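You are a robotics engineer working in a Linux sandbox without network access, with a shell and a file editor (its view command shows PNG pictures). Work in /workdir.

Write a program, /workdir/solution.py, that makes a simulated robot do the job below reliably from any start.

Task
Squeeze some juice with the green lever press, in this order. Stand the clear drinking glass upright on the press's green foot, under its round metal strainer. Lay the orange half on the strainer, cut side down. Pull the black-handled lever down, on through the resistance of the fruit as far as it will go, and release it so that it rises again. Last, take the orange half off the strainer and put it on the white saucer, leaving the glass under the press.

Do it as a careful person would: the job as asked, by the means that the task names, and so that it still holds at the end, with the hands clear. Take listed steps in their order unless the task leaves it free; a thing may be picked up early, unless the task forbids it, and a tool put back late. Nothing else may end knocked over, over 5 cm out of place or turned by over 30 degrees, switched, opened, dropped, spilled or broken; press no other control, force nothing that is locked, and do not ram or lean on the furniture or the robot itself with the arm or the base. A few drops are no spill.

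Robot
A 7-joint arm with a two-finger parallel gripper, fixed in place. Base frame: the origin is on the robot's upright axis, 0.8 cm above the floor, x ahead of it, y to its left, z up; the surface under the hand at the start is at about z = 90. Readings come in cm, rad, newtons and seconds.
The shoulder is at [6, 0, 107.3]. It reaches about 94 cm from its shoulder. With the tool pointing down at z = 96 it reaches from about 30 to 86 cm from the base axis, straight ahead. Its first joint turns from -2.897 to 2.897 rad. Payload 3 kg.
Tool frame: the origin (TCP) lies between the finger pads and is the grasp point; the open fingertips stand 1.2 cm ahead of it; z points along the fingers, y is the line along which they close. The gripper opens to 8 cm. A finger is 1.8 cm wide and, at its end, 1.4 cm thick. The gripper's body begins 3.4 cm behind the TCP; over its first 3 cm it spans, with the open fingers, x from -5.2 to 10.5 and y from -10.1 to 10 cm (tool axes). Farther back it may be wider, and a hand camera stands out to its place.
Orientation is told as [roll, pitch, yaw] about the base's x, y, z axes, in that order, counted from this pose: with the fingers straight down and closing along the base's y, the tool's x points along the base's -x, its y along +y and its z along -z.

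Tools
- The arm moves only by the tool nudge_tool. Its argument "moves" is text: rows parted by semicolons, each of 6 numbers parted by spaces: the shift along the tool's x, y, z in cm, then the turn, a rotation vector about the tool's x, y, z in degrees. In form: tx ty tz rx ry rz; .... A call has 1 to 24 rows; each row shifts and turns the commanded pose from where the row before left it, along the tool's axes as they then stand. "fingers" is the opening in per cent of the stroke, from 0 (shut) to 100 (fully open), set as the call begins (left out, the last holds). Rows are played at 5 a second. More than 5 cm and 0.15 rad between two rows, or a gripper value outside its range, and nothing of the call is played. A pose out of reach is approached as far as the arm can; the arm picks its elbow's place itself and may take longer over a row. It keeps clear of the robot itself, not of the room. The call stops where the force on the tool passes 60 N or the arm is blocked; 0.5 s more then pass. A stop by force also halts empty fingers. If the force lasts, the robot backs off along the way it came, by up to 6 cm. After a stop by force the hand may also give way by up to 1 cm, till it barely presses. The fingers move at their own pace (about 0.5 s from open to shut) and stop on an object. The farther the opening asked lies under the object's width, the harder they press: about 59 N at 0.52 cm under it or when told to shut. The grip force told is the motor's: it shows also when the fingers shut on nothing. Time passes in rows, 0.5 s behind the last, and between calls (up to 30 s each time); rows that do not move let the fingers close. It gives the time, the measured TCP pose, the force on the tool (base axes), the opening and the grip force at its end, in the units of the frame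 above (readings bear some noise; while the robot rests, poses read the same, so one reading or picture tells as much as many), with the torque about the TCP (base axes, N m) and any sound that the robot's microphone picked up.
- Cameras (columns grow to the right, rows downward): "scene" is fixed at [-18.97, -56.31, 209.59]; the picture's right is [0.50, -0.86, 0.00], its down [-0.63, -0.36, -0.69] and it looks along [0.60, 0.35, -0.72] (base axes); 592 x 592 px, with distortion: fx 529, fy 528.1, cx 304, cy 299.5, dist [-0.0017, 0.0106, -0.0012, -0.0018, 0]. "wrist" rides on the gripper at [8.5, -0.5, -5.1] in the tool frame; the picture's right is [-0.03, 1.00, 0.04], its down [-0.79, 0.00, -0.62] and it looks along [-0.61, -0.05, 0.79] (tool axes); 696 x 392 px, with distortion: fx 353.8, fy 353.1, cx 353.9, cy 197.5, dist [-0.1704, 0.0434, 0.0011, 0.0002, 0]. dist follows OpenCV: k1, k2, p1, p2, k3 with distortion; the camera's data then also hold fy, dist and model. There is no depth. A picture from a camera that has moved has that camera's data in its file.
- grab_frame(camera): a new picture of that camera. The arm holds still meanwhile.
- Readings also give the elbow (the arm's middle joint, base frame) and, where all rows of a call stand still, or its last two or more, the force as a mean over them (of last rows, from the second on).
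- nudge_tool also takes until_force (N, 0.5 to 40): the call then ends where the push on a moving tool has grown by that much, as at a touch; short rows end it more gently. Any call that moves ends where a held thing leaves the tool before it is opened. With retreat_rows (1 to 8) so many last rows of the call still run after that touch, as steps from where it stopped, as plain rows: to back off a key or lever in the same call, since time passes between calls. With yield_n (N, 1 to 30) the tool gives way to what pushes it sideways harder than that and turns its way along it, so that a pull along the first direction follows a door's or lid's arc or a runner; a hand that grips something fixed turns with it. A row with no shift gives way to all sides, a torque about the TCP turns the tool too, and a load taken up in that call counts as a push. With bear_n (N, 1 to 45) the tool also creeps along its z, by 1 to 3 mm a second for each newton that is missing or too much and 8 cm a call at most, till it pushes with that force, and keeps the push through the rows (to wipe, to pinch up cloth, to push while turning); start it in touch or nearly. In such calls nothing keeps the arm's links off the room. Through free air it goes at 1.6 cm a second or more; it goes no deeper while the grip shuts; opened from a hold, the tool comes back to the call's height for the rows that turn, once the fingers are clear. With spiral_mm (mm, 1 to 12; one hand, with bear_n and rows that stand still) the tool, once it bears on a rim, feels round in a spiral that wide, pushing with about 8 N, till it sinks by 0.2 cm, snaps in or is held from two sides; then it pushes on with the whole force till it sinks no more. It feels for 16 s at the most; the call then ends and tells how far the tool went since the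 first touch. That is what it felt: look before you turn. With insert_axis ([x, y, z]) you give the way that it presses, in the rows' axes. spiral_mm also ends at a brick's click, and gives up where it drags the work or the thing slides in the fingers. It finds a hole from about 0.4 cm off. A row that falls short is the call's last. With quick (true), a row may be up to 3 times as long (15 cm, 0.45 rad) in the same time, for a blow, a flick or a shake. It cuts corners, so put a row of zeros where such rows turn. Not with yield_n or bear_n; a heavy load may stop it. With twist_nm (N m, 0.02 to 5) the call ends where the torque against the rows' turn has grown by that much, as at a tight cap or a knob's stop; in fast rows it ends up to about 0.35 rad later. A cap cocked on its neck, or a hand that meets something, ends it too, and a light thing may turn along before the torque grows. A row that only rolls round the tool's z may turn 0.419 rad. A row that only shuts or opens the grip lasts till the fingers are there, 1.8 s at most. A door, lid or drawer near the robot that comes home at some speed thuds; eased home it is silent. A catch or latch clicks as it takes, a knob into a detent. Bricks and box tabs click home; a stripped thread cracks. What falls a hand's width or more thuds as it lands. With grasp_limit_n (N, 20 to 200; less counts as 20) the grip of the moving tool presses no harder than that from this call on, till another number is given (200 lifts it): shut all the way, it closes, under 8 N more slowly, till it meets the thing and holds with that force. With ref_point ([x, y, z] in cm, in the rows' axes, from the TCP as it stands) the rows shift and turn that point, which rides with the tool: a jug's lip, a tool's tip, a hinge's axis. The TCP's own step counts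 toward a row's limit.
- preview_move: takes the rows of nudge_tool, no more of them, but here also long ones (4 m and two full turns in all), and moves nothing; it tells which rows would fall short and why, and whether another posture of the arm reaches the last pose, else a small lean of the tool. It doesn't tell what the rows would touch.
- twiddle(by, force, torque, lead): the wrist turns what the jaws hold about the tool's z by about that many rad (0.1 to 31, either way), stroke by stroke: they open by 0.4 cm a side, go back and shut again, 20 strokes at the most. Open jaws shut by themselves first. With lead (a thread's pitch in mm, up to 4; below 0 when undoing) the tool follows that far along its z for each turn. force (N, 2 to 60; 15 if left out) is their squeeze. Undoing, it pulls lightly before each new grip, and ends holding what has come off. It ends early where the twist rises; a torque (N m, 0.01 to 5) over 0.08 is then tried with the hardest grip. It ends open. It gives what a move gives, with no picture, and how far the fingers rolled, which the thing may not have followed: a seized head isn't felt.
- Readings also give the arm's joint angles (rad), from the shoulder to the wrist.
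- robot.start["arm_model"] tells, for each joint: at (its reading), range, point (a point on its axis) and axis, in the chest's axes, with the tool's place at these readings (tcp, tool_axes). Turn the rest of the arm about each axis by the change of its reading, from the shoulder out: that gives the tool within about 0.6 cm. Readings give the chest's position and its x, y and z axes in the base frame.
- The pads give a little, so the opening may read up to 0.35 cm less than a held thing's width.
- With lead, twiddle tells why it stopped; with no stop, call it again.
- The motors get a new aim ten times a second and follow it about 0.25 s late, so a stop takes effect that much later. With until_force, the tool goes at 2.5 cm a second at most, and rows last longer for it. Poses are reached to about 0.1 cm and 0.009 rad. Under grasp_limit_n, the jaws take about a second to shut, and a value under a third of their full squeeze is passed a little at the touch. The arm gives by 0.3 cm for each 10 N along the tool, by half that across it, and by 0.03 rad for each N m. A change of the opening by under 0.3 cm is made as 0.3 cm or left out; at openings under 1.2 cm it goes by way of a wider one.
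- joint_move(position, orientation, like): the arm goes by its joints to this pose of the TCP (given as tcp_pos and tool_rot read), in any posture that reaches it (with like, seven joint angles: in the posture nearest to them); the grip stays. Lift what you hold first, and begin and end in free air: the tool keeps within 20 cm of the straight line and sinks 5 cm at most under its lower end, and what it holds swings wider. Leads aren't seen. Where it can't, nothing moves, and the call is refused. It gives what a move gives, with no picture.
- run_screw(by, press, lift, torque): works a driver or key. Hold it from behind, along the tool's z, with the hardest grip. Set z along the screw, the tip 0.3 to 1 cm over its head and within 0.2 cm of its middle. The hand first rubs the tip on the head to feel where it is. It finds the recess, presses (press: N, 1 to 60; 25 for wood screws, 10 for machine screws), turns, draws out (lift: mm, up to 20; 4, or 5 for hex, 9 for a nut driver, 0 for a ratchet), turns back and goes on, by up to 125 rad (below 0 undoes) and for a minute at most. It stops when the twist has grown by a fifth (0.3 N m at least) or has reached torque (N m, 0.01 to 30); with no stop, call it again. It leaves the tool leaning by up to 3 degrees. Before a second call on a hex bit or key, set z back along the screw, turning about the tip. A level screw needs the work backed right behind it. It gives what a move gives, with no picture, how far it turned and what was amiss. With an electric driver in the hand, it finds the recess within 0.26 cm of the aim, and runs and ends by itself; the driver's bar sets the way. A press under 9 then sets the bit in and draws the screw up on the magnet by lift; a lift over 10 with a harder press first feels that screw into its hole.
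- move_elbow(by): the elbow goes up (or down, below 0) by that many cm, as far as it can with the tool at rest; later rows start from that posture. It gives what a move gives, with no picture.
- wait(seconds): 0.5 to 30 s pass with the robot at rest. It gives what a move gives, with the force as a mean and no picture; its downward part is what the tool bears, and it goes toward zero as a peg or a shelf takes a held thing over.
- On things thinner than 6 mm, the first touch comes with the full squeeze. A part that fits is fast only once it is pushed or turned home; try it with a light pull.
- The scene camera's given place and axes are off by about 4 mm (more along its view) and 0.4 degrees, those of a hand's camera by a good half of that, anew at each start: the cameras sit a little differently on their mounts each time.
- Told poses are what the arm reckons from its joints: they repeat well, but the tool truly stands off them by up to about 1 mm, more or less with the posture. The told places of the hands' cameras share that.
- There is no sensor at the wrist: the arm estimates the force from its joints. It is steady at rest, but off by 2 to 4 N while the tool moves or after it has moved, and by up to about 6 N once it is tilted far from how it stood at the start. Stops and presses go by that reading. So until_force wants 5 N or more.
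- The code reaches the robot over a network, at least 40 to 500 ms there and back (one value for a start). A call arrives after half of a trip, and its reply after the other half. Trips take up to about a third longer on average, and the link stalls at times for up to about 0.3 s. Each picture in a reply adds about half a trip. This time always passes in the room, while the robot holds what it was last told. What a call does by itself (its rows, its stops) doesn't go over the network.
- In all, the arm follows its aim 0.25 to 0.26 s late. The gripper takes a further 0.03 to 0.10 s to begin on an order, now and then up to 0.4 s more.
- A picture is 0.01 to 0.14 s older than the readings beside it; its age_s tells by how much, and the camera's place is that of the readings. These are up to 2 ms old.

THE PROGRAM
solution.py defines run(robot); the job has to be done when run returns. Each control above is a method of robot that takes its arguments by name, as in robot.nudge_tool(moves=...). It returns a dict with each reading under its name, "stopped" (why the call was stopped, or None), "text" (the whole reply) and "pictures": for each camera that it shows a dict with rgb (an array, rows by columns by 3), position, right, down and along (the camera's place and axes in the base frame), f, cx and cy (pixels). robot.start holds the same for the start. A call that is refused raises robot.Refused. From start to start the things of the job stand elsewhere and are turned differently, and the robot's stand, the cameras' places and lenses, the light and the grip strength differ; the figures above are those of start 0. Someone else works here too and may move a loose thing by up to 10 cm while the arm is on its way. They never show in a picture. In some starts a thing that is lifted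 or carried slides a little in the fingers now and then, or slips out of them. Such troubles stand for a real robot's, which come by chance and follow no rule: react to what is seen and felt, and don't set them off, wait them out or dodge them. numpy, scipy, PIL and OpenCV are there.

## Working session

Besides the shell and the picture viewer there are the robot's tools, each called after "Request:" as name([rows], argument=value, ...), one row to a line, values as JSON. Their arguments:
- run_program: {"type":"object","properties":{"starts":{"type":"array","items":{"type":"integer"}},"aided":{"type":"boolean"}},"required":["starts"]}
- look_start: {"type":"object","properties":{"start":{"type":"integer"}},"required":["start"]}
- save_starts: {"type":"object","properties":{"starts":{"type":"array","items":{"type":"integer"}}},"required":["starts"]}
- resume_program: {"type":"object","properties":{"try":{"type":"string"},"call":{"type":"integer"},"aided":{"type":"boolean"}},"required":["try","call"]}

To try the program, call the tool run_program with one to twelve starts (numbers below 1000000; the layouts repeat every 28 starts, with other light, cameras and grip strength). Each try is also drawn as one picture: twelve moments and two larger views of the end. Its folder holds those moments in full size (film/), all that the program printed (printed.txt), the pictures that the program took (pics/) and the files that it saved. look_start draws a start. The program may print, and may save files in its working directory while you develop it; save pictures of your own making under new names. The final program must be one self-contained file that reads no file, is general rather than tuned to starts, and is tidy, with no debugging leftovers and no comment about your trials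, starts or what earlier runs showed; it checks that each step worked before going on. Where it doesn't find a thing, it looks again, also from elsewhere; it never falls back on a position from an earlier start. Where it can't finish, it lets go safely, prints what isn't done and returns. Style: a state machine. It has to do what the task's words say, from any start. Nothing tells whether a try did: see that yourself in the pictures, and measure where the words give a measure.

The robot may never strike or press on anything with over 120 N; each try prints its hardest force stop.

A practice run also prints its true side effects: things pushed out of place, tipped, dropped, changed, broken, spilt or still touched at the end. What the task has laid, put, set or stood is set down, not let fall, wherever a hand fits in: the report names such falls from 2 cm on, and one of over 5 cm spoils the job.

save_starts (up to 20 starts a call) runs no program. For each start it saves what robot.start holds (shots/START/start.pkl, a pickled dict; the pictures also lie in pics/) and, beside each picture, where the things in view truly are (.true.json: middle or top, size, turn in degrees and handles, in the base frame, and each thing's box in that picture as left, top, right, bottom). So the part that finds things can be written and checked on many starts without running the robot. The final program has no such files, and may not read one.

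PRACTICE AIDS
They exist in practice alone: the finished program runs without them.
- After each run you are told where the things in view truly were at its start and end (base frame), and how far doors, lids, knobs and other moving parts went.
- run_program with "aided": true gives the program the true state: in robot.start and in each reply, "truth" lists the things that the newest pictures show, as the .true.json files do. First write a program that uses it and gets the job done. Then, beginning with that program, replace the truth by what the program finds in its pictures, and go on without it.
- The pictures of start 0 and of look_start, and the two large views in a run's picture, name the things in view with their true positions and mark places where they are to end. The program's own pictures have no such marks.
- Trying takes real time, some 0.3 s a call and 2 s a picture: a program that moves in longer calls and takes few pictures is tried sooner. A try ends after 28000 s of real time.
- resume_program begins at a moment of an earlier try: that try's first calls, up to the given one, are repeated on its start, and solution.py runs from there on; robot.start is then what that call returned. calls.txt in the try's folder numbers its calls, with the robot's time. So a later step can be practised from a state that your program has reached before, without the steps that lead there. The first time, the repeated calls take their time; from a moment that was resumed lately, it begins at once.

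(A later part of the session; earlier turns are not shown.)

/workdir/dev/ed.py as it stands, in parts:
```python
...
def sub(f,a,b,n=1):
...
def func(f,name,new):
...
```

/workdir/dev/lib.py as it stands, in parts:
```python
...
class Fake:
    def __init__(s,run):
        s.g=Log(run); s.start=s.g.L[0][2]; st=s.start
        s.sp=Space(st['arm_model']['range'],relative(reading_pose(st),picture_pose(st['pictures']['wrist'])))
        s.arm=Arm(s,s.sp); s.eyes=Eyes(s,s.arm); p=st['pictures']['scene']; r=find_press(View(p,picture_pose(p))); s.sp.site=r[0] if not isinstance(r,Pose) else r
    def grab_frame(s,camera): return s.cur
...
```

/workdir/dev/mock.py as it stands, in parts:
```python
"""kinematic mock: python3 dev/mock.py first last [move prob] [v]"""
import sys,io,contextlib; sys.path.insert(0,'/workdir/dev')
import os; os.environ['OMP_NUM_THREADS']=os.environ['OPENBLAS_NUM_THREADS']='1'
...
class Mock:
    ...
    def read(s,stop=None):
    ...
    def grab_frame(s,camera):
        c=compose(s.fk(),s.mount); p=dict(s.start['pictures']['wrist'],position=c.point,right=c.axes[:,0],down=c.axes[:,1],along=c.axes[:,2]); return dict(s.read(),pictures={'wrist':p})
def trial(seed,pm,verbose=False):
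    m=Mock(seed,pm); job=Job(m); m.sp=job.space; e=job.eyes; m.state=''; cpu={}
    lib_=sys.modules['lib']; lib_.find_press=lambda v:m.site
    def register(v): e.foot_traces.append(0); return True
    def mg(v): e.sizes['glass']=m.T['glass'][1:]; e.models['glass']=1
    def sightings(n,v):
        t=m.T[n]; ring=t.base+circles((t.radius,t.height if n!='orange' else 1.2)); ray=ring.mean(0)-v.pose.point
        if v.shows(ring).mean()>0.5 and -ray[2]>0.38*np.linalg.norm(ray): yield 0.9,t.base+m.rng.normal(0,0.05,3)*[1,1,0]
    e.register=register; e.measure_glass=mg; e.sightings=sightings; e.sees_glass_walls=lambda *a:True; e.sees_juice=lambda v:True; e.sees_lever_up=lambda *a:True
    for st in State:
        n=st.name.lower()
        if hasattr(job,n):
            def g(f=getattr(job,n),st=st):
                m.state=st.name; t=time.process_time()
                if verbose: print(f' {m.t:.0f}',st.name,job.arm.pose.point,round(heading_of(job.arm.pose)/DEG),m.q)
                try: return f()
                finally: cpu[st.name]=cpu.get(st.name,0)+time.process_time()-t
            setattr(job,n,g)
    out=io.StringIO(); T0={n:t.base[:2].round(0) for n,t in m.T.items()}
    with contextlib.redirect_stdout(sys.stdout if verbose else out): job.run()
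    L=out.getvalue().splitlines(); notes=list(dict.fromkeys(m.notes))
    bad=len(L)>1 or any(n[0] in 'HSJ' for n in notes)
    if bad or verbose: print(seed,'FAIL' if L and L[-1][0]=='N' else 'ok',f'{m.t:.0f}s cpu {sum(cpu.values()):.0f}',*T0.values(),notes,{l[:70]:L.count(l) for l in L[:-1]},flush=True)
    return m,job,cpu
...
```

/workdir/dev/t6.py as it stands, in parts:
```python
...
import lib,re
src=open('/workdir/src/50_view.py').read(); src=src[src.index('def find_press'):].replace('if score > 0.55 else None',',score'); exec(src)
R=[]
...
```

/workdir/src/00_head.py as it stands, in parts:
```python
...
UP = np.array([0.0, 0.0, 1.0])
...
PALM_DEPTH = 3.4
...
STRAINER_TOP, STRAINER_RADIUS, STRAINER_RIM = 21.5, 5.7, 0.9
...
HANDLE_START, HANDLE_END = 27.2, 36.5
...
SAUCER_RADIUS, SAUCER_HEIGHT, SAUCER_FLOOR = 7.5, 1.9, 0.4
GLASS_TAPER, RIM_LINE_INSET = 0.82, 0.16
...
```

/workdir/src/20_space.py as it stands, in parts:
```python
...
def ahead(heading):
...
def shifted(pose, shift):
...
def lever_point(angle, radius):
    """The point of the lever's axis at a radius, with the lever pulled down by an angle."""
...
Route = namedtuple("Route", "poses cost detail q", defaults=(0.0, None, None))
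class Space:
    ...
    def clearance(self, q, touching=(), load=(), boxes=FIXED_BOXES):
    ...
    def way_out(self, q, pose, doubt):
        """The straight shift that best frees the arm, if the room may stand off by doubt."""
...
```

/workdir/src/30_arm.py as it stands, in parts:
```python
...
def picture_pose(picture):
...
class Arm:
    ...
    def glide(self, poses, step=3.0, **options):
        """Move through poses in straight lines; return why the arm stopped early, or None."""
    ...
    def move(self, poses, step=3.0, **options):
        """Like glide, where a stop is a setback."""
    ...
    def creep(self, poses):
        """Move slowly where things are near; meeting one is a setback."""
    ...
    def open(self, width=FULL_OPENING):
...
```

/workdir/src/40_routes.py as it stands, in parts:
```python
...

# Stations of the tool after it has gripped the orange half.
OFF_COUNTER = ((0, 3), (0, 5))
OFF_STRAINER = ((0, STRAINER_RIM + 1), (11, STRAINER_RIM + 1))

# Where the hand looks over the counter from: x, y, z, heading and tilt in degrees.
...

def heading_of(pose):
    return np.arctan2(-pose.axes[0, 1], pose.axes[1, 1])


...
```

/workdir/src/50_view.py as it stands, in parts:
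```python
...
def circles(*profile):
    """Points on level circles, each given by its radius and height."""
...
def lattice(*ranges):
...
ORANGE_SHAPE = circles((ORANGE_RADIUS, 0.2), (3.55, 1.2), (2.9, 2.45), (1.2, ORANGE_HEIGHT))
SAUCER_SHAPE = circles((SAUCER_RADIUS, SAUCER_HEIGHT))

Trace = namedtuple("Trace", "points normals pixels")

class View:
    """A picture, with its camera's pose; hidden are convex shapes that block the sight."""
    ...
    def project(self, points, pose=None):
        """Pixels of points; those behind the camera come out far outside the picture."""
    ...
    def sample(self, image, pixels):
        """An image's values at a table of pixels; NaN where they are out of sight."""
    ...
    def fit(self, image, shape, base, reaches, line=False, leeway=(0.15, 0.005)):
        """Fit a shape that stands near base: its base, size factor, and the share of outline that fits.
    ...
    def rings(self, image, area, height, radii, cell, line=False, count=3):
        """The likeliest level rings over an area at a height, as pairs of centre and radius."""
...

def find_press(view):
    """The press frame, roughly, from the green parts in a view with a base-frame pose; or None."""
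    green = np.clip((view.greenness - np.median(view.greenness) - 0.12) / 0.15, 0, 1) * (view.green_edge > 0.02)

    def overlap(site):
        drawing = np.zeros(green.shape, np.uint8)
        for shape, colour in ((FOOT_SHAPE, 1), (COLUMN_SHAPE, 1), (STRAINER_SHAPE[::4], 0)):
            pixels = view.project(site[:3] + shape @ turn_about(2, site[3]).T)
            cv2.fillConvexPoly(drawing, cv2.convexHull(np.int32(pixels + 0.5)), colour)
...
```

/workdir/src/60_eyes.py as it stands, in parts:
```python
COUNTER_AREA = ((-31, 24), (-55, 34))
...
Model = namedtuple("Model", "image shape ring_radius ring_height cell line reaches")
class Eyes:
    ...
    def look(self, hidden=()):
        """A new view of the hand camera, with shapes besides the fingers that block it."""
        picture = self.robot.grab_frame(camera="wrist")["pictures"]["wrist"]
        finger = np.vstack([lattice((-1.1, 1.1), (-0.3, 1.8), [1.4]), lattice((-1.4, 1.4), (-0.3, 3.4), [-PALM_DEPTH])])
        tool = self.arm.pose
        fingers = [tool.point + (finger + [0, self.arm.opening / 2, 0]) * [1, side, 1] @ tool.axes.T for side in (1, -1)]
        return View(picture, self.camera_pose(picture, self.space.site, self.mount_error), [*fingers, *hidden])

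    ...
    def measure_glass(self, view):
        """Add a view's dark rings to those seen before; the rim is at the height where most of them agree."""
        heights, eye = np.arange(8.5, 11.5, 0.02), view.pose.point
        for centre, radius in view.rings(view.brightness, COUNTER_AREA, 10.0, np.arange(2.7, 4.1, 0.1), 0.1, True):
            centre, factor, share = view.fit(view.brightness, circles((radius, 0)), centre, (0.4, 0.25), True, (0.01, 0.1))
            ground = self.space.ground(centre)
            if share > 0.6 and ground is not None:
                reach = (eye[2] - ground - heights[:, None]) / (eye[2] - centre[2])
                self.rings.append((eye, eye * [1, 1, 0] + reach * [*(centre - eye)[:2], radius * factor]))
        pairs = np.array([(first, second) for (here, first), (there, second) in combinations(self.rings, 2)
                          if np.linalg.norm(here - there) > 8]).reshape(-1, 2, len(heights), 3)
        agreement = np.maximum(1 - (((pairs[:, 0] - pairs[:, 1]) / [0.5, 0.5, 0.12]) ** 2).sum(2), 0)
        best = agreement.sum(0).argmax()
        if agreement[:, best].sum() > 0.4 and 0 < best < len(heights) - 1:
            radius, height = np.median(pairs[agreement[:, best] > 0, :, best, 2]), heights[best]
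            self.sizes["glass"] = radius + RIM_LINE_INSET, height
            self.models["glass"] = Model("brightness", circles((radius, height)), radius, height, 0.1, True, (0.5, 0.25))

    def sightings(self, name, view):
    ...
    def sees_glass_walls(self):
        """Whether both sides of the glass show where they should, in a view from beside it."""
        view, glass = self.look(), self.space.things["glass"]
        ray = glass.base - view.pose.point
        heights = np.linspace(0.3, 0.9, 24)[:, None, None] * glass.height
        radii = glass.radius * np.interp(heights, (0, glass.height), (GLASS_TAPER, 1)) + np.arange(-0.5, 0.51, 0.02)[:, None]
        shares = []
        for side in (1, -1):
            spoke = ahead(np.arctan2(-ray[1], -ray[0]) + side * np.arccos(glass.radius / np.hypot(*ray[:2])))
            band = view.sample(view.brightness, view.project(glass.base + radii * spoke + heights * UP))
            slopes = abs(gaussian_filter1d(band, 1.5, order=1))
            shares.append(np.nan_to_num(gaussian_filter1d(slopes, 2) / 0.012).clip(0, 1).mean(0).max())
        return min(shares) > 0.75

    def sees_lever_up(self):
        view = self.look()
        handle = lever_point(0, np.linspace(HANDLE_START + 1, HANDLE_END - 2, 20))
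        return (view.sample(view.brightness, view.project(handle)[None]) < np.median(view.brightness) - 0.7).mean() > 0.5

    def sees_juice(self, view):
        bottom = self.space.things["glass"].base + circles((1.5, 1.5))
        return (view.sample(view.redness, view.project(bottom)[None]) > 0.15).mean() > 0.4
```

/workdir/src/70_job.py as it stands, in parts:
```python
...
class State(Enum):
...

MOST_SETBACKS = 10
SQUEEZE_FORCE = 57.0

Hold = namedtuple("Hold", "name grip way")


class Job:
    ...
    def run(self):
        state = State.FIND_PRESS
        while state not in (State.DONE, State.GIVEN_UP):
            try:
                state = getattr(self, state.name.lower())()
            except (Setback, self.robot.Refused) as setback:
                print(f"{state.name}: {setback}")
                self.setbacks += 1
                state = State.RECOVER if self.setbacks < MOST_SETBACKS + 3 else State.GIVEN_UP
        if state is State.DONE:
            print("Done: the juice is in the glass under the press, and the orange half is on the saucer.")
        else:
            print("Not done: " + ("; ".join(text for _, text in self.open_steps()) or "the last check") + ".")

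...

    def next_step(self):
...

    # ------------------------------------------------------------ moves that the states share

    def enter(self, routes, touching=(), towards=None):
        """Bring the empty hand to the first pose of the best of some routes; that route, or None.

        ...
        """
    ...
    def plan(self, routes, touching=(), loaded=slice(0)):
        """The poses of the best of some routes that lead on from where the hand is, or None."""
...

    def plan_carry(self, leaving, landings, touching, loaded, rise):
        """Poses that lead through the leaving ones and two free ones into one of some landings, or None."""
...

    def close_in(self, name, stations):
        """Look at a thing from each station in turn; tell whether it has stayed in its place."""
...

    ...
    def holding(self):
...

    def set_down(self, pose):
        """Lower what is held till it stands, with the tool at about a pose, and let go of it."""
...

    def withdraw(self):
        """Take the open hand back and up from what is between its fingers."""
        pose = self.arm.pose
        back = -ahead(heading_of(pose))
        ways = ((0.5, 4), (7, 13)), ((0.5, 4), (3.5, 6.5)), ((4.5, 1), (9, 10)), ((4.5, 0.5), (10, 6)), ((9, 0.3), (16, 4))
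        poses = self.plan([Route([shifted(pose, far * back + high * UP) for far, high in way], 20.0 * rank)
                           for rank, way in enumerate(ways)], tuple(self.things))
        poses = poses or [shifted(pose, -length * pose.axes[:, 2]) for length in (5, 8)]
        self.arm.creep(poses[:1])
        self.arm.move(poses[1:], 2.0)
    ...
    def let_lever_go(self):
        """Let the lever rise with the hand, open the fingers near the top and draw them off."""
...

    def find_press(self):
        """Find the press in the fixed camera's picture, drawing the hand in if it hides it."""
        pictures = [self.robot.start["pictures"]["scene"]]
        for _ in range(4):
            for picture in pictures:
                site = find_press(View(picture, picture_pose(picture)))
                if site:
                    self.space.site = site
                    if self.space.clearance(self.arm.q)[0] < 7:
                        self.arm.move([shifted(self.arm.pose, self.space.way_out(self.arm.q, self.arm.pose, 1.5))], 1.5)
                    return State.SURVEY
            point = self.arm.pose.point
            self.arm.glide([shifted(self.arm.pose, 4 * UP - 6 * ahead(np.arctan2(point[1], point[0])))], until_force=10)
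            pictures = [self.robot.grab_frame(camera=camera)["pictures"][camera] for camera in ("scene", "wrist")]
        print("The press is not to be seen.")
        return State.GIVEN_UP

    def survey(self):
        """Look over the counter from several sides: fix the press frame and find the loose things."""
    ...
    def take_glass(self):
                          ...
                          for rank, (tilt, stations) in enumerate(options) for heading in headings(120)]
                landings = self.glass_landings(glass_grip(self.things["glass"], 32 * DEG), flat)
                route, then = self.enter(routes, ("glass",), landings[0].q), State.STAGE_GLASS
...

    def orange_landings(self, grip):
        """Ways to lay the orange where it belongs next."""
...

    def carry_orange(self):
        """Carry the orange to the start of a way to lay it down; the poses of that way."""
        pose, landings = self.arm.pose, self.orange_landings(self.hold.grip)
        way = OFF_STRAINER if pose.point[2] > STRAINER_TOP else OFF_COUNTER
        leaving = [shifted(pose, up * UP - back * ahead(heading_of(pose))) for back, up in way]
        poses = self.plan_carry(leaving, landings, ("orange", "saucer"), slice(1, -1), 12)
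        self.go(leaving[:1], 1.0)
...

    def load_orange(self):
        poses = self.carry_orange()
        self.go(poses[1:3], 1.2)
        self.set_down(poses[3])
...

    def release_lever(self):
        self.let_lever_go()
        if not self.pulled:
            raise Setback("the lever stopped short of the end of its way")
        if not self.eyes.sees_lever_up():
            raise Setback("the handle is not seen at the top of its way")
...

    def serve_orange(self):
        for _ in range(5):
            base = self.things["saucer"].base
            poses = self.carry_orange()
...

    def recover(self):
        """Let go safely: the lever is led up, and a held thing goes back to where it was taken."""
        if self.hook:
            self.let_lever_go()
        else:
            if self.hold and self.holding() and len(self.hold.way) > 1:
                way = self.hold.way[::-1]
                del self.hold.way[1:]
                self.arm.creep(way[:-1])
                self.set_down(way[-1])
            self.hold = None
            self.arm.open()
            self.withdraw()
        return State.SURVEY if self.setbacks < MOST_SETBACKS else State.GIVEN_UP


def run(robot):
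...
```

```bash
cd /workdir && cat > /tmp/e.py <<'E'
import sys,re; sys.path.insert(0,'/workdir/dev')
from ed import *
f='src/60_eyes.py'
sub(f,'''        finger = np.vstack([lattice((-1.1, 1.1), (-0.3, 1.8), [1.4]), lattice((-1.4, 1.4), (-0.3, 3.4), [-PALM_DEPTH])])
        tool = self.arm.pose
        fingers = [tool.point + (finger + [0, self.arm.opening / 2, 0]) * [1, side, 1] @ tool.axes.T for side in (1, -1)]
''','''        tool, finger = self.arm.pose, FINGER_SHAPE + [0, self.arm.opening / 2, 0]
        fingers = [tool.point + finger * [1, side, 1] @ tool.axes.T for side in (1, -1)]
''')
sub('src/50_view.py','''SAUCER_SHAPE = circles((SAUCER_RADIUS, SAUCER_HEIGHT))
''','''SAUCER_SHAPE = circles((SAUCER_RADIUS, SAUCER_HEIGHT))
FINGER_SHAPE = np.vstack([lattice((-1.1, 1.1), (-0.3, 1.8), [1.4]), lattice((-1.4, 1.4), (-0.3, 3.4), [-PALM_DEPTH])])
''')
sub(f,'''        heights, eye = np.arange(8.5, 11.5, 0.02), view.pose.point
        for centre, radius in view.rings(view.brightness, COUNTER_AREA, 10.0, np.arange(2.7, 4.1, 0.1), 0.1, True):
            centre, factor, share = view.fit(view.brightness, circles((radius, 0)), centre, (0.4, 0.25), True, (0.01, 0.1))
''','''        heights, eye, image = np.arange(8.5, 11.5, 0.02), view.pose.point, view.brightness
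        for centre, radius in view.rings(image, COUNTER_AREA, heights.mean(), np.arange(2.7, 4.1, 0.1), 0.1, True):
            centre, factor, share = view.fit(image, circles((radius, 0)), centre, (0.4, 0.25), True, (0.01, 0.1))
''')
sub(f,'''            self.sizes["glass"] = radius + RIM_LINE_INSET, height
            self.models["glass"] = Model("brightness", circles((radius, height)), radius, height, 0.1, True, (0.5, 0.25))
''','''            rim = circles((radius, height))
            self.sizes["glass"] = radius + RIM_LINE_INSET, height
            self.models["glass"] = Model("brightness", rim, radius, height, 0.1, True, (0.5, 0.25))
''')
sub(f,'''        radii = glass.radius * np.interp(heights, (0, glass.height), (GLASS_TAPER, 1)) + np.arange(-0.5, 0.51, 0.02)[:, None]
''','''        across = np.arange(-0.5, 0.51, 0.02)[:, None]
        radii = glass.radius * np.interp(heights, (0, glass.height), (GLASS_TAPER, 1)) + across
''')
func(f,'sees_lever_up','''
    def sees_lever_up(self):
        """Whether the black handle shows at the top of its way."""
        view = self.look()
        handle = lever_point(0, np.linspace(HANDLE_START + 1, HANDLE_END - 2, 20))
        brightness = view.sample(view.brightness, view.project(handle)[None])
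        return (brightness < np.median(view.brightness) - 0.7).mean() > 0.5
''')
sub(f,'''    def sees_juice(self, view):
''','''    def sees_juice(self, view):
        """Whether the bottom of the glass shows orange rather than the green of the foot."""
''')
s=open('/workdir/'+f).read(); open('/workdir/'+f,'w').write('\n\n# ---------------------------------------------------------------- finding things\n\n'+s.lstrip('\n'))

f='src/70_job.py'
s=open('/workdir/'+f).read()
def cut(name):
    global s
    m=re.search(r'^    def '+name+r'\(.*\n(?:(?:     .*)?\n)*',s,re.M); s=s[:m.start()]+s[m.end():]; return m.group(0)
gl,ol,co=cut('glass_landings'),cut('orange_landings'),cut('carry_orange')
s=s.replace('    def plan_carry(',gl+ol+'    def plan_carry(').replace('    def set_down(',co+'    def set_down(')
en=cut('enter')
s=s.replace('moves that the states share','ways for the hand')
s=s.replace('    def close_in(','    # ------------------------------------------------------------ moves that the states share\n\n'+en+'    def close_in(')
open('/workdir/'+f,'w').write(s)
sub(f,'''        ways = ((0.5, 4), (7, 13)), ((0.5, 4), (3.5, 6.5)), ((4.5, 1), (9, 10)), ((4.5, 0.5), (10, 6)), ((9, 0.3), (16, 4))
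''','')
sub(f,'for rank, way in enumerate(ways)], tuple','for rank, way in enumerate(WAYS_OUT)], tuple')
sub('src/40_routes.py','''# Stations of the tool after it has gripped the orange half.
OFF_COUNTER = ((0, 3), (0, 5))
OFF_STRAINER = ((0, STRAINER_RIM + 1), (11, STRAINER_RIM + 1))
''','''# Stations of the tool after it has gripped the orange half, and after it has let go of a thing.
OFF_COUNTER = ((0, 3), (0, 5))
OFF_STRAINER = ((0, STRAINER_RIM + 1), (11, STRAINER_RIM + 1))
WAYS_OUT = (((0.5, 4), (7, 13)), ((0.5, 4), (3.5, 6.5)), ((4.5, 1), (9, 10)), ((4.5, 0.5), (10, 6)),
            ((9, 0.3), (16, 4)))
''')
sub('src/40_routes.py','''def heading_of(''','''def retreat(pose, stations):
    return [shifted(pose, up * UP - back * ahead(heading_of(pose))) for back, up in stations]


def heading_of(''')
sub(f,'''        way = OFF_STRAINER if pose.point[2] > STRAINER_TOP else OFF_COUNTER
        leaving = [shifted(pose, up * UP - back * ahead(heading_of(pose))) for back, up in way]
''','''        leaving = retreat(pose, OFF_STRAINER if pose.point[2] > STRAINER_TOP else OFF_COUNTER)
''')
func(f,'withdraw','''
    def withdraw(self):
        """Take the open hand back and up from what is between its fingers."""
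        pose = self.arm.pose
        routes = [Route(retreat(pose, stations), 20.0 * rank) for rank, stations in enumerate(WAYS_OUT)]
        poses = self.plan(routes, tuple(self.things)) or [shifted(pose, -far * pose.axes[:, 2]) for far in (5, 8)]
        self.arm.creep(poses[:1])
        self.arm.move(poses[1:], 2.0)
''')
func(f,'find_press','''
    def find_press(self):
        """Find the press roughly; the hand is drawn in between looks, in case it hides it."""
        for _ in range(4):
            for camera in ("scene", "wrist"):
                picture = self.robot.grab_frame(camera=camera)["pictures"][camera]
                site = press_site(View(picture, picture_pose(picture)))
                if site:
                    self.space.site = site
                    if self.space.clearance(self.arm.q)[0] < 7:
                        shift = self.space.way_out(self.arm.q, self.arm.pose, 1.5)
                        self.arm.move([shifted(self.arm.pose, shift)], 1.5)
                    return State.SURVEY
            x, y, _ = self.arm.pose.point
            self.arm.glide([shifted(self.arm.pose, 4 * UP - 6 * ahead(np.arctan2(y, x)))], until_force=10)
        print("The press is not to be seen.")
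        return State.GIVEN_UP
''')
sub('src/50_view.py','def find_press(view)','def press_site(view)')
func(f,'recover','''
    def recover(self):
        """Let go safely: the lever is led up, and a held thing goes back to where it was taken."""
        if self.hook:
            self.let_lever_go()
        else:
            way = self.hold.way if self.hold and self.holding() else []
            while len(way) > 1:
                self.arm.creep([way.pop()])
            if way and self.arm.pose.point[2] > way[0].point[2] + 0.3:
                self.set_down(way.pop())
            self.hold = None
            self.arm.open()
            self.withdraw()
        return State.SURVEY if self.setbacks < MOST_SETBACKS else State.GIVEN_UP
''')
sub(f,'''MOST_SETBACKS = 10
SQUEEZE_FORCE = 57.0

Hold =''','''MOST_SETBACKS = 10
MOST_TRIES_TO_LET_GO = 5
SQUEEZE_FORCE = 57.0  # newtons, just under the arm's force stop

# What the hand holds, in which grip, and the poses that it has passed with it.
Hold =''')
sub(f,'''                state = State.RECOVER if self.setbacks < MOST_SETBACKS + 3 else State.GIVEN_UP''','''                state = State.RECOVER if self.setbacks < MOST_SETBACKS + MOST_TRIES_TO_LET_GO else State.GIVEN_UP''')
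sub(f,'''    def load_orange(self):
''','''    def load_orange(self):
        """Lay the orange half in the middle of the strainer, cut side down as it was taken."""
''')
sub(f,'''    def release_lever(self):
''','''    def release_lever(self):
        """Let the lever up again, and see that it has risen."""
''')
sub(f,'''    def serve_orange(self):
''','''    def serve_orange(self):
        """Carry the orange half to the saucer, make sure where that is, and lay it in the middle."""
''')
sub('dev/lib.py','r=find_press(','r=press_site(')
sub('dev/mock.py','lib_.find_press=','lib_.press_site=')
sub('dev/mock.py',"pictures={'wrist':p}","pictures={camera:p}")
E
python3 /tmp/e.py; awk 'length>120{print FILENAME": "FNR": "length}' src/*.py; grep -n "shows(" src/*.py; sed -n '/def slide_glass/,/return State.INSPECT/p' src/70_job.py
```

```text
src/50_view.py:58:    def shows(self, points):
    def slide_glass(self):
        """Take the glass in the flat grip under the spout and stand it there."""
        heading = heading_of(self.arm.pose)
        routes = [Route(slide(self.hold.grip, self.arm.pose, part * heading), 5 - 5 * part) for part in (1, 0.8, 0.6)]
        poses = self.plan(routes, ("glass",)) or routes[0].poses
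        self.arm.creep(poses)
        self.set_down(shifted(poses[-1], -0.6 * UP))
        self.withdraw()
        return State.INSPECT
```

```bash
cd /workdir && wc -l src/* && cat dev/build.sh && cat dev/mock2.sh && cat src/00_head.py src/10_kin.py src/20_space.py
```

```text
   50 src/00_head.py
   52 src/10_kin.py
  283 src/20_space.py
  107 src/30_arm.py
  132 src/40_routes.py
  182 src/50_view.py
  151 src/60_eyes.py
  477 src/70_job.py
 1434 total
#!/bin/bash
cd /workdir
if [ "$1" = final ]; then cat src/*.py > solution.py; else cat src/*.py dev/spy.py > solution.py; echo "$1" >> solution.py; fi
python3 -m py_compile solution.py && wc -l solution.py
#!/bin/bash
h=$(( ($1+$2)/2 )); cd /workdir
python3 dev/mock.py $1 $h $3 > /tmp/m1.txt 2>&1 & python3 dev/mock.py $h $2 $3 > /tmp/m2.txt 2>&1; wait; cat /tmp/m1.txt /tmp/m2.txt
"""Squeeze an orange half with the lever press: glass, orange, lever, saucer.

Lengths are in cm and angles in rad. Unless a name says otherwise, places are in the press
frame: its origin is on the counter under the strainer, x points from there to the press's
column, and z is up. That frame is found anew by the cameras on every run.
"""
from collections import namedtuple
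from enum import Enum, auto
from itertools import combinations, product

import cv2
import numpy as np
from scipy.ndimage import gaussian_filter, gaussian_filter1d
from scipy.optimize import least_squares
from scipy.sparse.csgraph import dijkstra
from scipy.spatial.transform import Rotation

DEG = np.pi / 180
UP = np.array([0.0, 0.0, 1.0])

# The robot, in its base frame and in its links' frames.
SHOULDER = np.array([6.0, 0.0, 107.3])
UPPER_ARM = np.array([8.25, 0.0, 31.6])
FOREARM = np.array([-8.25, 0.0, 38.4])
WRIST_TO_TCP = np.array([-8.8, 0.0, 20.7])
TOOL_DOWN = np.diag([-1.0, 1.0, -1.0])
FULL_OPENING = 8.0
PALM_DEPTH = 3.4
COUNTER_LEVEL = 90.0

# The press.
FOOT_FRONT, FOOT_BACK, FOOT_SIDE, FOOT_TOP = -10.5, 15.5, 10.0, 1.4
STRAINER_TOP, STRAINER_RADIUS, STRAINER_RIM = 21.5, 5.7, 0.9
PIVOT = np.array([10.5, 0.0, 27.5])
LEVER_TRAVEL = 68 * DEG
HANDLE_START, HANDLE_END = 27.2, 36.5

# The loose things.
ORANGE_RADIUS, ORANGE_HEIGHT = 3.7, 3.55
SAUCER_RADIUS, SAUCER_HEIGHT, SAUCER_FLOOR = 7.5, 1.9, 0.4
GLASS_TAPER, RIM_LINE_INSET = 0.82, 0.16

Pose = namedtuple("Pose", "point axes")
Thing = namedtuple("Thing", "base radius height")


class Setback(Exception):
    """A step did not work out; the message says what was seen or felt."""


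# ---------------------------------------------------------------- kinematics

def turn_about(axis, angle):
    """Rotation matrices about the x (0), y (1) or z (2) axis."""
    angle = np.asarray(angle, float)
    i, j = (axis + 1) % 3, (axis + 2) % 3
    m = np.zeros(angle.shape + (3, 3))
    m[..., axis, axis] = 1
    m[..., i, i] = m[..., j, j] = np.cos(angle)
    m[..., j, i] = np.sin(angle)
    m[..., i, j] = -np.sin(angle)
    return m


def wrap(angle):
    return (angle + np.pi) % (2 * np.pi) - np.pi


def link_frames(q):
    """Origins (n, 7, 3) and axes (n, 7, 3, 3) of the links; the last is the tool."""
    q = np.atleast_2d(q)
    axes = [turn_about(2, q[:, 0])]
    for joint in range(1, 7):
        axes.append(axes[-1] @ turn_about(2 - joint % 2, q[:, joint]))
    shoulder = np.broadcast_to(SHOULDER, (len(q), 3))
    elbow = shoulder + axes[2] @ UPPER_ARM
    wrist = elbow + axes[3] @ FOREARM
    tcp = wrist + axes[5] @ WRIST_TO_TCP
    return np.stack([shoulder] * 3 + [elbow, wrist, wrist, tcp], 1), np.stack(axes, 1)


def postures(point, axes, q7):
    """Joint angles (4, n, 7) that reach a base-frame pose for given last joints; NaN where none."""
    link6 = axes @ turn_about(2, -q7)
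    v = np.einsum("nji,j->ni", link6, SHOULDER - point) + WRIST_TO_TCP
    a, b = np.linalg.norm(UPPER_ARM), np.linalg.norm(FOREARM)
    found = []
    with np.errstate(invalid="ignore", divide="ignore"):
        q4 = (np.arccos(((v * v).sum(1) - a * a - b * b) / (2 * a * b))
              + np.arcsin(UPPER_ARM[0] / a) - np.arcsin(FOREARM[0] / b))
        u = -(turn_about(1, -q4) @ UPPER_ARM + FOREARM)
        for side in (1, -1):
            across = side * np.sqrt(u[:, 0] ** 2 - v[:, 1] ** 2)
            q6 = np.arctan2(across, u[:, 2]) - np.arctan2(v[:, 0], v[:, 2])
            q5 = np.arctan2(0, u[:, 0]) - np.arctan2(v[:, 1], across)
            m = link6 @ turn_about(1, -q6) @ turn_about(2, -q5) @ turn_about(1, -q4)
            for lean in (1, -1):
                q1 = np.arctan2(lean * m[:, 1, 2], lean * m[:, 0, 2])
                q2 = lean * np.arccos(np.clip(m[:, 2, 2], -1, 1))
                q3 = np.arctan2(lean * m[:, 2, 1], -lean * m[:, 2, 0])
                found.append(np.stack([q1, q2, q3, q4, wrap(q5), wrap(q6), q7], 1))
    return np.array(found)


def tool_pose(point, heading, tilt):
    """The tool with its fingers closing level, tilted from straight down towards a heading."""
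    return Pose(np.asarray(point, float), turn_about(2, heading) @ turn_about(1, -tilt) @ TOOL_DOWN)


def ahead(heading):
    return np.array([np.cos(heading), np.sin(heading), 0.0])


def shifted(pose, shift):
    return Pose(pose.point + shift, pose.axes)


def compose(frame, pose):
    """A pose given in a frame, told in that frame's parent."""
    return Pose(frame.point + pose.point @ frame.axes.T, frame.axes @ pose.axes)


def relative(frame, pose):
    """A pose given in a frame's parent, told in that frame."""
    return Pose((pose.point - frame.point) @ frame.axes, frame.axes.T @ pose.axes)


def between(start, end, step, turn_step):
    """Evenly spaced poses after start up to end; both may hold a batch of poses."""
    shift = end.point - start.point
    turn = Rotation.from_matrix(np.swapaxes(start.axes, -1, -2) @ end.axes).as_rotvec()
    count = int(np.ceil(max(np.linalg.norm(shift, axis=-1).max() / step,
                            np.linalg.norm(turn, axis=-1).max() / turn_step, 1)))
    return [Pose(start.point + shift * part, start.axes @ Rotation.from_rotvec(turn * part).as_matrix())
            for part in np.arange(1, count + 1) / count]


def follow(q, target):
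    """Postures after the least joint motion to nearby base-frame poses, and their misses."""
    for _ in range(3):
        origins, axes = link_frames(q)
        turn = Rotation.from_matrix(target.axes @ np.swapaxes(axes[:, 6], 1, 2)).as_rotvec()
        error = np.hstack([target.point - origins[:, 6], 30 * turn])
        hinges = np.stack([axes[:, joint, :, 2 - joint % 2] for joint in range(7)], 1)
        rates = np.concatenate([np.cross(hinges, origins[:, 6:] - origins), 30 * hinges], 2)
        weights = np.linalg.solve(np.swapaxes(rates, 1, 2) @ rates + np.eye(6), error[..., None])
        q = q + (rates @ weights)[..., 0]
    return q, np.linalg.norm(error, axis=1)


# ---------------------------------------------------------------- free space and planning

def ball_row(link, start, end, count, radius):
    return [(link, *centre, radius) for centre in np.linspace(start, end, count)]


# Balls (link, x, y, z, radius) that cover the robot; those of the arm include a margin.
ARM_BALLS = np.array(
    ball_row(2, (0, 0, 12), (3, 0, 26), 3, 7.5) + ball_row(3, (0, -4.5, 0), (0, 4.5, 0), 2, 8.5)
    + ball_row(4, (0, 0, -32), (0, 0, -22), 3, 7.5))
HAND_BALLS = np.array(
    ball_row(4, (0, 4, -18), (0, 4, -18), 1, 6.2) + ball_row(4, (0, 7.5, -13), (0, 8.5, -5), 3, 4.7)
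    + ball_row(4, (0, 0, 0), (0, 7.5, 0), 3, 6.3) + ball_row(5, (-4.4, 0, -1), (-4.4, 0, -1), 1, 6.2)
    + ball_row(6, (0, 0, -17), (0, 0, -25), 3, 5.4) + ball_row(6, (0, 0, -11), (0, 0, -14), 2, 4.5)
    + ball_row(6, (-1.8, -7, -12), (1.8, -7, -12), 2, 2.6)
    + ball_row(6, (0, -7.4, -8.6), (0, 7.4, -8.6), 5, 3.1)
    + ball_row(6, (0, -8, -5.3), (0, 8, -5.3), 7, 2.4)
    + ball_row(6, (-4.2, -0.6, -4.5), (-4.2, 0.6, -4.5), 2, 1.2)
    + ball_row(6, (-4.2, -0.6, -6.5), (-4.2, 0.6, -6.5), 2, 1.2)
    + ball_row(6, (4.5, 0, -8), (7, 0, -7), 2, 1.0)
    + ball_row(6, (0, -5.4, -2.2), (0, 5.4, -2.2), 2, 1.4)
    + ball_row(6, (0, -4.7, 0.3), (0, 4.7, 0.3), 2, 1.0))

# Rods (start, end, radius) of the robot's own column and camera mast, in the base frame.
OWN_COLUMN = [((3, 0, 70), (3, 0, 80), 11.0), ((6, 0, 80), (6, 0, 107), 7.5)]
OWN_MAST = [((-16, 18, 70), (-16, 18, 150), 3.5), ((-12, 13, 155), (-12, 24, 155), 9.0)]

# Boxes (x range, y range, z range) of the press, and keep-out zones of the counter's fittings.
FIXED_BOXES = np.array([
    [(FOOT_FRONT, FOOT_BACK), (-FOOT_SIDE, FOOT_SIDE), (-9, FOOT_TOP)],
    [(7.8, 13.5), (-2.7, 2.7), (0, 29.5)],  # column
    [(-31.5, 40), (-150, 150), (-90, 0)],  # counter
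    [(-36, 40), (-150, 150), (-90, -5)],  # drawers
    [(28, 60), (-150, 150), (0, 150)],  # wall
    [(-45, 40), (-150, -92), (-90, 150)],  # cabinet
    [(-20, 21), (31.2, 57), (-9, 3)],  # nut mill: tray
    [(-5.2, 21), (33.2, 56), (0, 37)],  # body
    [(-4.5, 19), (34.5, 54), (0, 57)],  # hopper
    [(-15.5, 0), (38, 50), (11, 31)],  # nozzle
    [(-31, 30), (48, 150), (0, 12)],  # jars
    [(-18, 30), (60, 150), (0, 66)],  # tanks
    [(-31, 30), (85, 150), (0, 28)],  # bottles
    [(-10.5, 16), (-51.5, -26), (-9, 2.2)],  # carbonator: foot
    [(5.5, 16), (-51.5, -27.5), (0, 23)],  # body
    [(6.5, 16), (-51.5, -34.5), (0, 35)],  # gas bottle
    [(-27, -8), (-85, -55), (0, 22)],  # bottles
], float)
# Joint moves also keep out of the layer in which loose things may stand.
TRAVEL_BOXES = np.vstack([FIXED_BOXES, [[(-31.5, 40), (-150, 150), (0, 10)]]])
FIXED_RODS = [((11.2, -38, 24), (-2.2, -38, 47), 2.5), ((3, -38, 32), (5, -38, 34), 4.5)]
STRAINER_DISCS = [Thing(low * UP, radius, STRAINER_TOP - low) for low, radius in
                  ((15.7, 0.8), (17.8, 2.0), (18.5, 3.2), (19.2, 4.4), (20.0, 5.8))]


def lever_point(angle, radius):
    """The point of the lever's axis at a radius, with the lever pulled down by an angle."""
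    slope = LEVER_TRAVEL - angle
    return PIVOT + np.multiply.outer(radius, [-np.cos(slope), 0.0, np.sin(slope)])


RAISED_LEVER = [(PIVOT, lever_point(0, HANDLE_END - 0.5), 1.6),
                ((2.7, -1.6, 39.2), (2.7, 1.6, 39.2), 1.6), ((3.8, -3, 36.4), (3.8, 3, 36.4), 1.6),
                ((4.9, -1.6, 33.4), (4.9, 1.6, 33.4), 1.6)]


def rod_distance(points, start, end, radius):
    start = np.asarray(start, np.float32)
    span = np.asarray(end, np.float32) - start
    offset = points - start
    part = np.clip((offset * span).sum(-1) / (span * span).sum(-1), 0, 1)
    return np.linalg.norm(offset - part[..., None] * span, axis=-1) - radius


def outside_distance(*overhangs):
    """Signed distance to a solid, from how far a point overhangs it along square directions."""
    outer = np.sqrt(sum(np.maximum(overhang, 0) ** 2 for overhang in overhangs))
    return outer + np.minimum(np.maximum.reduce(overhangs), 0)


# Poses of the tool to pass in straight lines, and the posture q to begin them in.
Route = namedtuple("Route", "poses cost detail q", defaults=(0.0, None, None))


class Space:
    """What stands around the robot, and ways through it."""

    def __init__(self, limits, camera_mount):
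        self.site = Pose(np.zeros(3), np.eye(3))
        self.limits = np.asarray(limits)
        self.things = {}
        camera = (6, *(camera_mount.point - 1.25 * camera_mount.axes[:, 2]), 1.9)
        self.balls = np.vstack([ARM_BALLS, HAND_BALLS, camera])
        self.random = np.random.default_rng(0)

    def ground(self, point):
        """The height of the surface that would bear a thing at a point, or None where there is none."""
        x, y, z = point
        if z > STRAINER_TOP - 1:
            return STRAINER_TOP if np.hypot(x, y) < STRAINER_RADIUS else None
        if FOOT_FRONT - 1.3 < x < FOOT_BACK + 1.3 and abs(y) < FOOT_SIDE + 1.3:
            return FOOT_TOP
        if ((FIXED_BOXES[..., 0] < [x, y, 1]) & (FIXED_BOXES[..., 1] > [x, y, 1])).all(1).any():
            return None
        return 0.0

    def ball_gaps(self, q, touching=(), load=(), boxes=FIXED_BOXES):
        """The gap round each ball at each posture, with load (balls in the tool frame) in the hand."""
        balls = np.vstack([self.balls] + [(6, *ball) for ball in load])
        origins, axes = link_frames(q)
        centres = np.concatenate(
            [origins[:, link, None] + balls[balls[:, 0] == link, 1:4] @ np.swapaxes(axes[:, link], 1, 2)
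             for link in range(2, 7)], 1).astype(np.float32)
        local = ((centres - self.site.point) @ self.site.axes).astype(np.float32)
        x, y, z = np.ascontiguousarray(np.moveaxis(local, -1, 0))
        gaps = [outside_distance(*(abs(v - float(low + high) / 2) - float(high - low) / 2
                                   for v, (low, high) in zip((x, y, z), box))) for box in boxes]
        discs = STRAINER_DISCS + [Thing(thing.base, thing.radius + 0.5, thing.height + 0.2)
                                  for name, thing in self.things.items() if name not in touching]
        gaps += [outside_distance(np.hypot(x - base[0], y - base[1]) - radius,
                                  abs(z - base[2] - height / 2) - height / 2)
                 for base, radius, height in discs]
        gaps += [rod_distance(local, *rod)
                 for rod in FIXED_RODS + ([] if "lever" in touching else RAISED_LEVER)]
        gaps += [rod_distance(centres, *rod) for rod in OWN_MAST]
        room = np.minimum.reduce(gaps)

        shoulder, side, upper = origins[:, :1], axes[:, 1, None, :, 1], axes[:, 2, None, :, 2]
        own = OWN_COLUMN + [(shoulder - 6.5 * side, shoulder + 6.5 * side, 7.0),
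                            (shoulder, shoulder + 18 * upper, 6.5)]
        hand = slice(len(ARM_BALLS) + 1, None)
        for rod in own:
            room[:, hand] = np.minimum(room[:, hand], rod_distance(centres[:, hand], *rod))
        return room - balls[:, 4]

    def clearance(self, q, touching=(), load=(), boxes=FIXED_BOXES):
        return self.ball_gaps(q, touching, load, boxes).min(1)

    def way_out(self, q, pose, doubt):
        """The straight shift that best frees the arm, if the room may stand off by doubt."""
        ways = np.array([way for way in product((-2, -1, 0, 1), (-2, -1, 0, 1, 2), (0, 1, 2)) if any(way)], float)
        ways /= np.linalg.norm(ways, axis=1, keepdims=True)
        errors = doubt * np.vstack([np.zeros(3), np.eye(3), -np.eye(3)])
        q = np.tile(q, (len(ways) * len(errors), 1))
        crowding, trouble = [], 0
        for length in np.arange(0, 15.1, 1.5):
            points = (pose.point + length * ways[:, None] + errors).reshape(-1, 3)
            q, miss = follow(q, compose(self.site, Pose(points, pose.axes)))
            crowding.append(np.log(np.exp(-self.ball_gaps(q) / 1.5).sum(1)).reshape(len(ways), -1))
            trouble += ((miss > 0.5) | (self.slack(q) < 0.03)).reshape(len(ways), -1).mean(1)
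        change = np.array(crowding[1:]) - crowding[0]
        return 15 * ways[(np.exp(change).mean((0, 2)) + trouble).argmin()]

    def slack(self, q):
        """How far each posture is from a joint's end, a stretched elbow or a folded wrist."""
        ends = np.minimum(q - self.limits[:, 0], self.limits[:, 1] - q).min(-1)
        return np.minimum.reduce([ends, q[..., 3] - 0.6, 2.4 - q[..., 5]])

    def strain(self, q, gap):
        """A cost that grows near obstacles and joint ends."""
        return 3 / (np.maximum(gap, 0) + 0.5) + 0.15 / (np.maximum(self.slack(q), 0) + 0.02)

    def entries(self, routes, near, weight=0.3):
        """Each route in several well spread postures, at a cost that grows with the way from a posture."""
        found = []
        for route in routes:
            q = postures(*compose(self.site, route.poses[0]), np.arange(*self.limits[6], 0.03)).reshape(-1, 7)
            q = q[np.isfinite(q).all(1)]
            q = q[(self.slack(q) > 0.1) & (abs(q[:, 2]) < 2.2) & (abs(q[:, 1]) < 1.55)]
            while len(q):
                ways = np.linalg.norm(q - near, axis=1)
                found.append(route._replace(cost=route.cost + weight * ways.min(), q=q[ways.argmin()]))
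                q = q[np.linalg.norm(q - found[-1].q, axis=1) > 0.5]
        return found

    def passable(self, routes, touching=(), load=(), loaded=slice(0), room=-np.inf):
        """The routes that begin with so much room and that the arm can follow, the best first.

        The things named in touching are no obstacles, and the load is in the hand on the loaded legs.
        """
        if not routes:
            return []
        points = np.array([[pose.point for pose in route.poses] for route in routes])
        axes = np.array([[pose.axes for pose in route.poses] for route in routes])
        cost, q = np.array([route.cost for route in routes], float), np.array([route.q for route in routes])
        alive = np.flatnonzero(self.clearance(q) > room)
        legs = range(points.shape[1] - 1)
        for leg in legs:
            members, worst = alive, np.zeros(len(routes))
            for pose in between(*(Pose(points[members, end], axes[members, end]) for end in (leg, leg + 1)), 2.5, 0.15):
                rows = np.searchsorted(members, alive)
                moved, miss = follow(q[alive], compose(self.site, Pose(pose.point[rows], pose.axes[rows])))
                gap = self.clearance(moved, touching, load if leg in legs[loaded] else ())
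                motion = np.linalg.norm(moved - q[alive], axis=1)
                cost[alive] += 0.3 * motion
                worst[alive] = np.maximum(worst[alive], self.strain(moved, gap))
                q[alive] = moved
                alive = alive[(gap > 0) & (miss < 0.1) & (motion < 0.5) & (self.slack(moved) > 0.06)]
                if not len(alive):
                    return []
            cost += 2 * worst / len(legs)
        return [routes[index] for index in alive[cost[alive].argsort()]]

    def joint_path(self, start, goal, load=()):
        """A short chain of postures from start to goal with free straight joint moves, or None."""
        def gaps(q):
            return np.array([self.clearance(q, (), load, boxes) for boxes in (FIXED_BOXES, TRAVEL_BOXES)])

        def free(q):
            wanted = (end_gaps[:, None] + widening * np.linalg.norm(q[:, None] - ends, axis=2)).min(2)
            hangs = link_frames(q)[1][:, 6, 2, 2] < (-0.75 if load else 1)
            return hangs & (gaps(q) > np.minimum(wanted, 3.5)).all(0)

        ends = np.array([start, goal])
        end_gaps = gaps(ends) - 0.3
        for widening, spread in product((3.0, 0.8), (0.4, 0.8, 1.2)):
            parts = np.clip(self.random.uniform(-0.2, 1.2, (300, 1)), 0, 1)
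            nodes = start + parts * (goal - start) + self.random.normal(0, np.linspace(0.05, spread, 300), (7, 300)).T
            nodes = np.vstack([ends, nodes[free(nodes) & (self.slack(nodes) > 0.15)]])
            lengths = np.linalg.norm(nodes[:, None] - nodes, axis=2)
            tested = np.zeros(lengths.shape, bool)
            for _ in range(250):
                onward = dijkstra(lengths ** 1.1, indices=1, return_predecessors=True)[1]
                if onward[0] < 0:
                    break
                chain = [0]
                while chain[-1] != 1:
                    chain.append(onward[chain[-1]])
                for a, b in zip(chain, chain[1:]):
                    if not tested[a, b]:
                        tested[a, b] = True
                        if not free(np.linspace(nodes[a], nodes[b], int(lengths[a, b] / 0.05) + 2)).all():
                            lengths[a, b] = lengths[b, a] = np.inf
                if np.isfinite(lengths[chain[:-1], chain[1:]]).all():
                    return nodes[chain]
        return None
```

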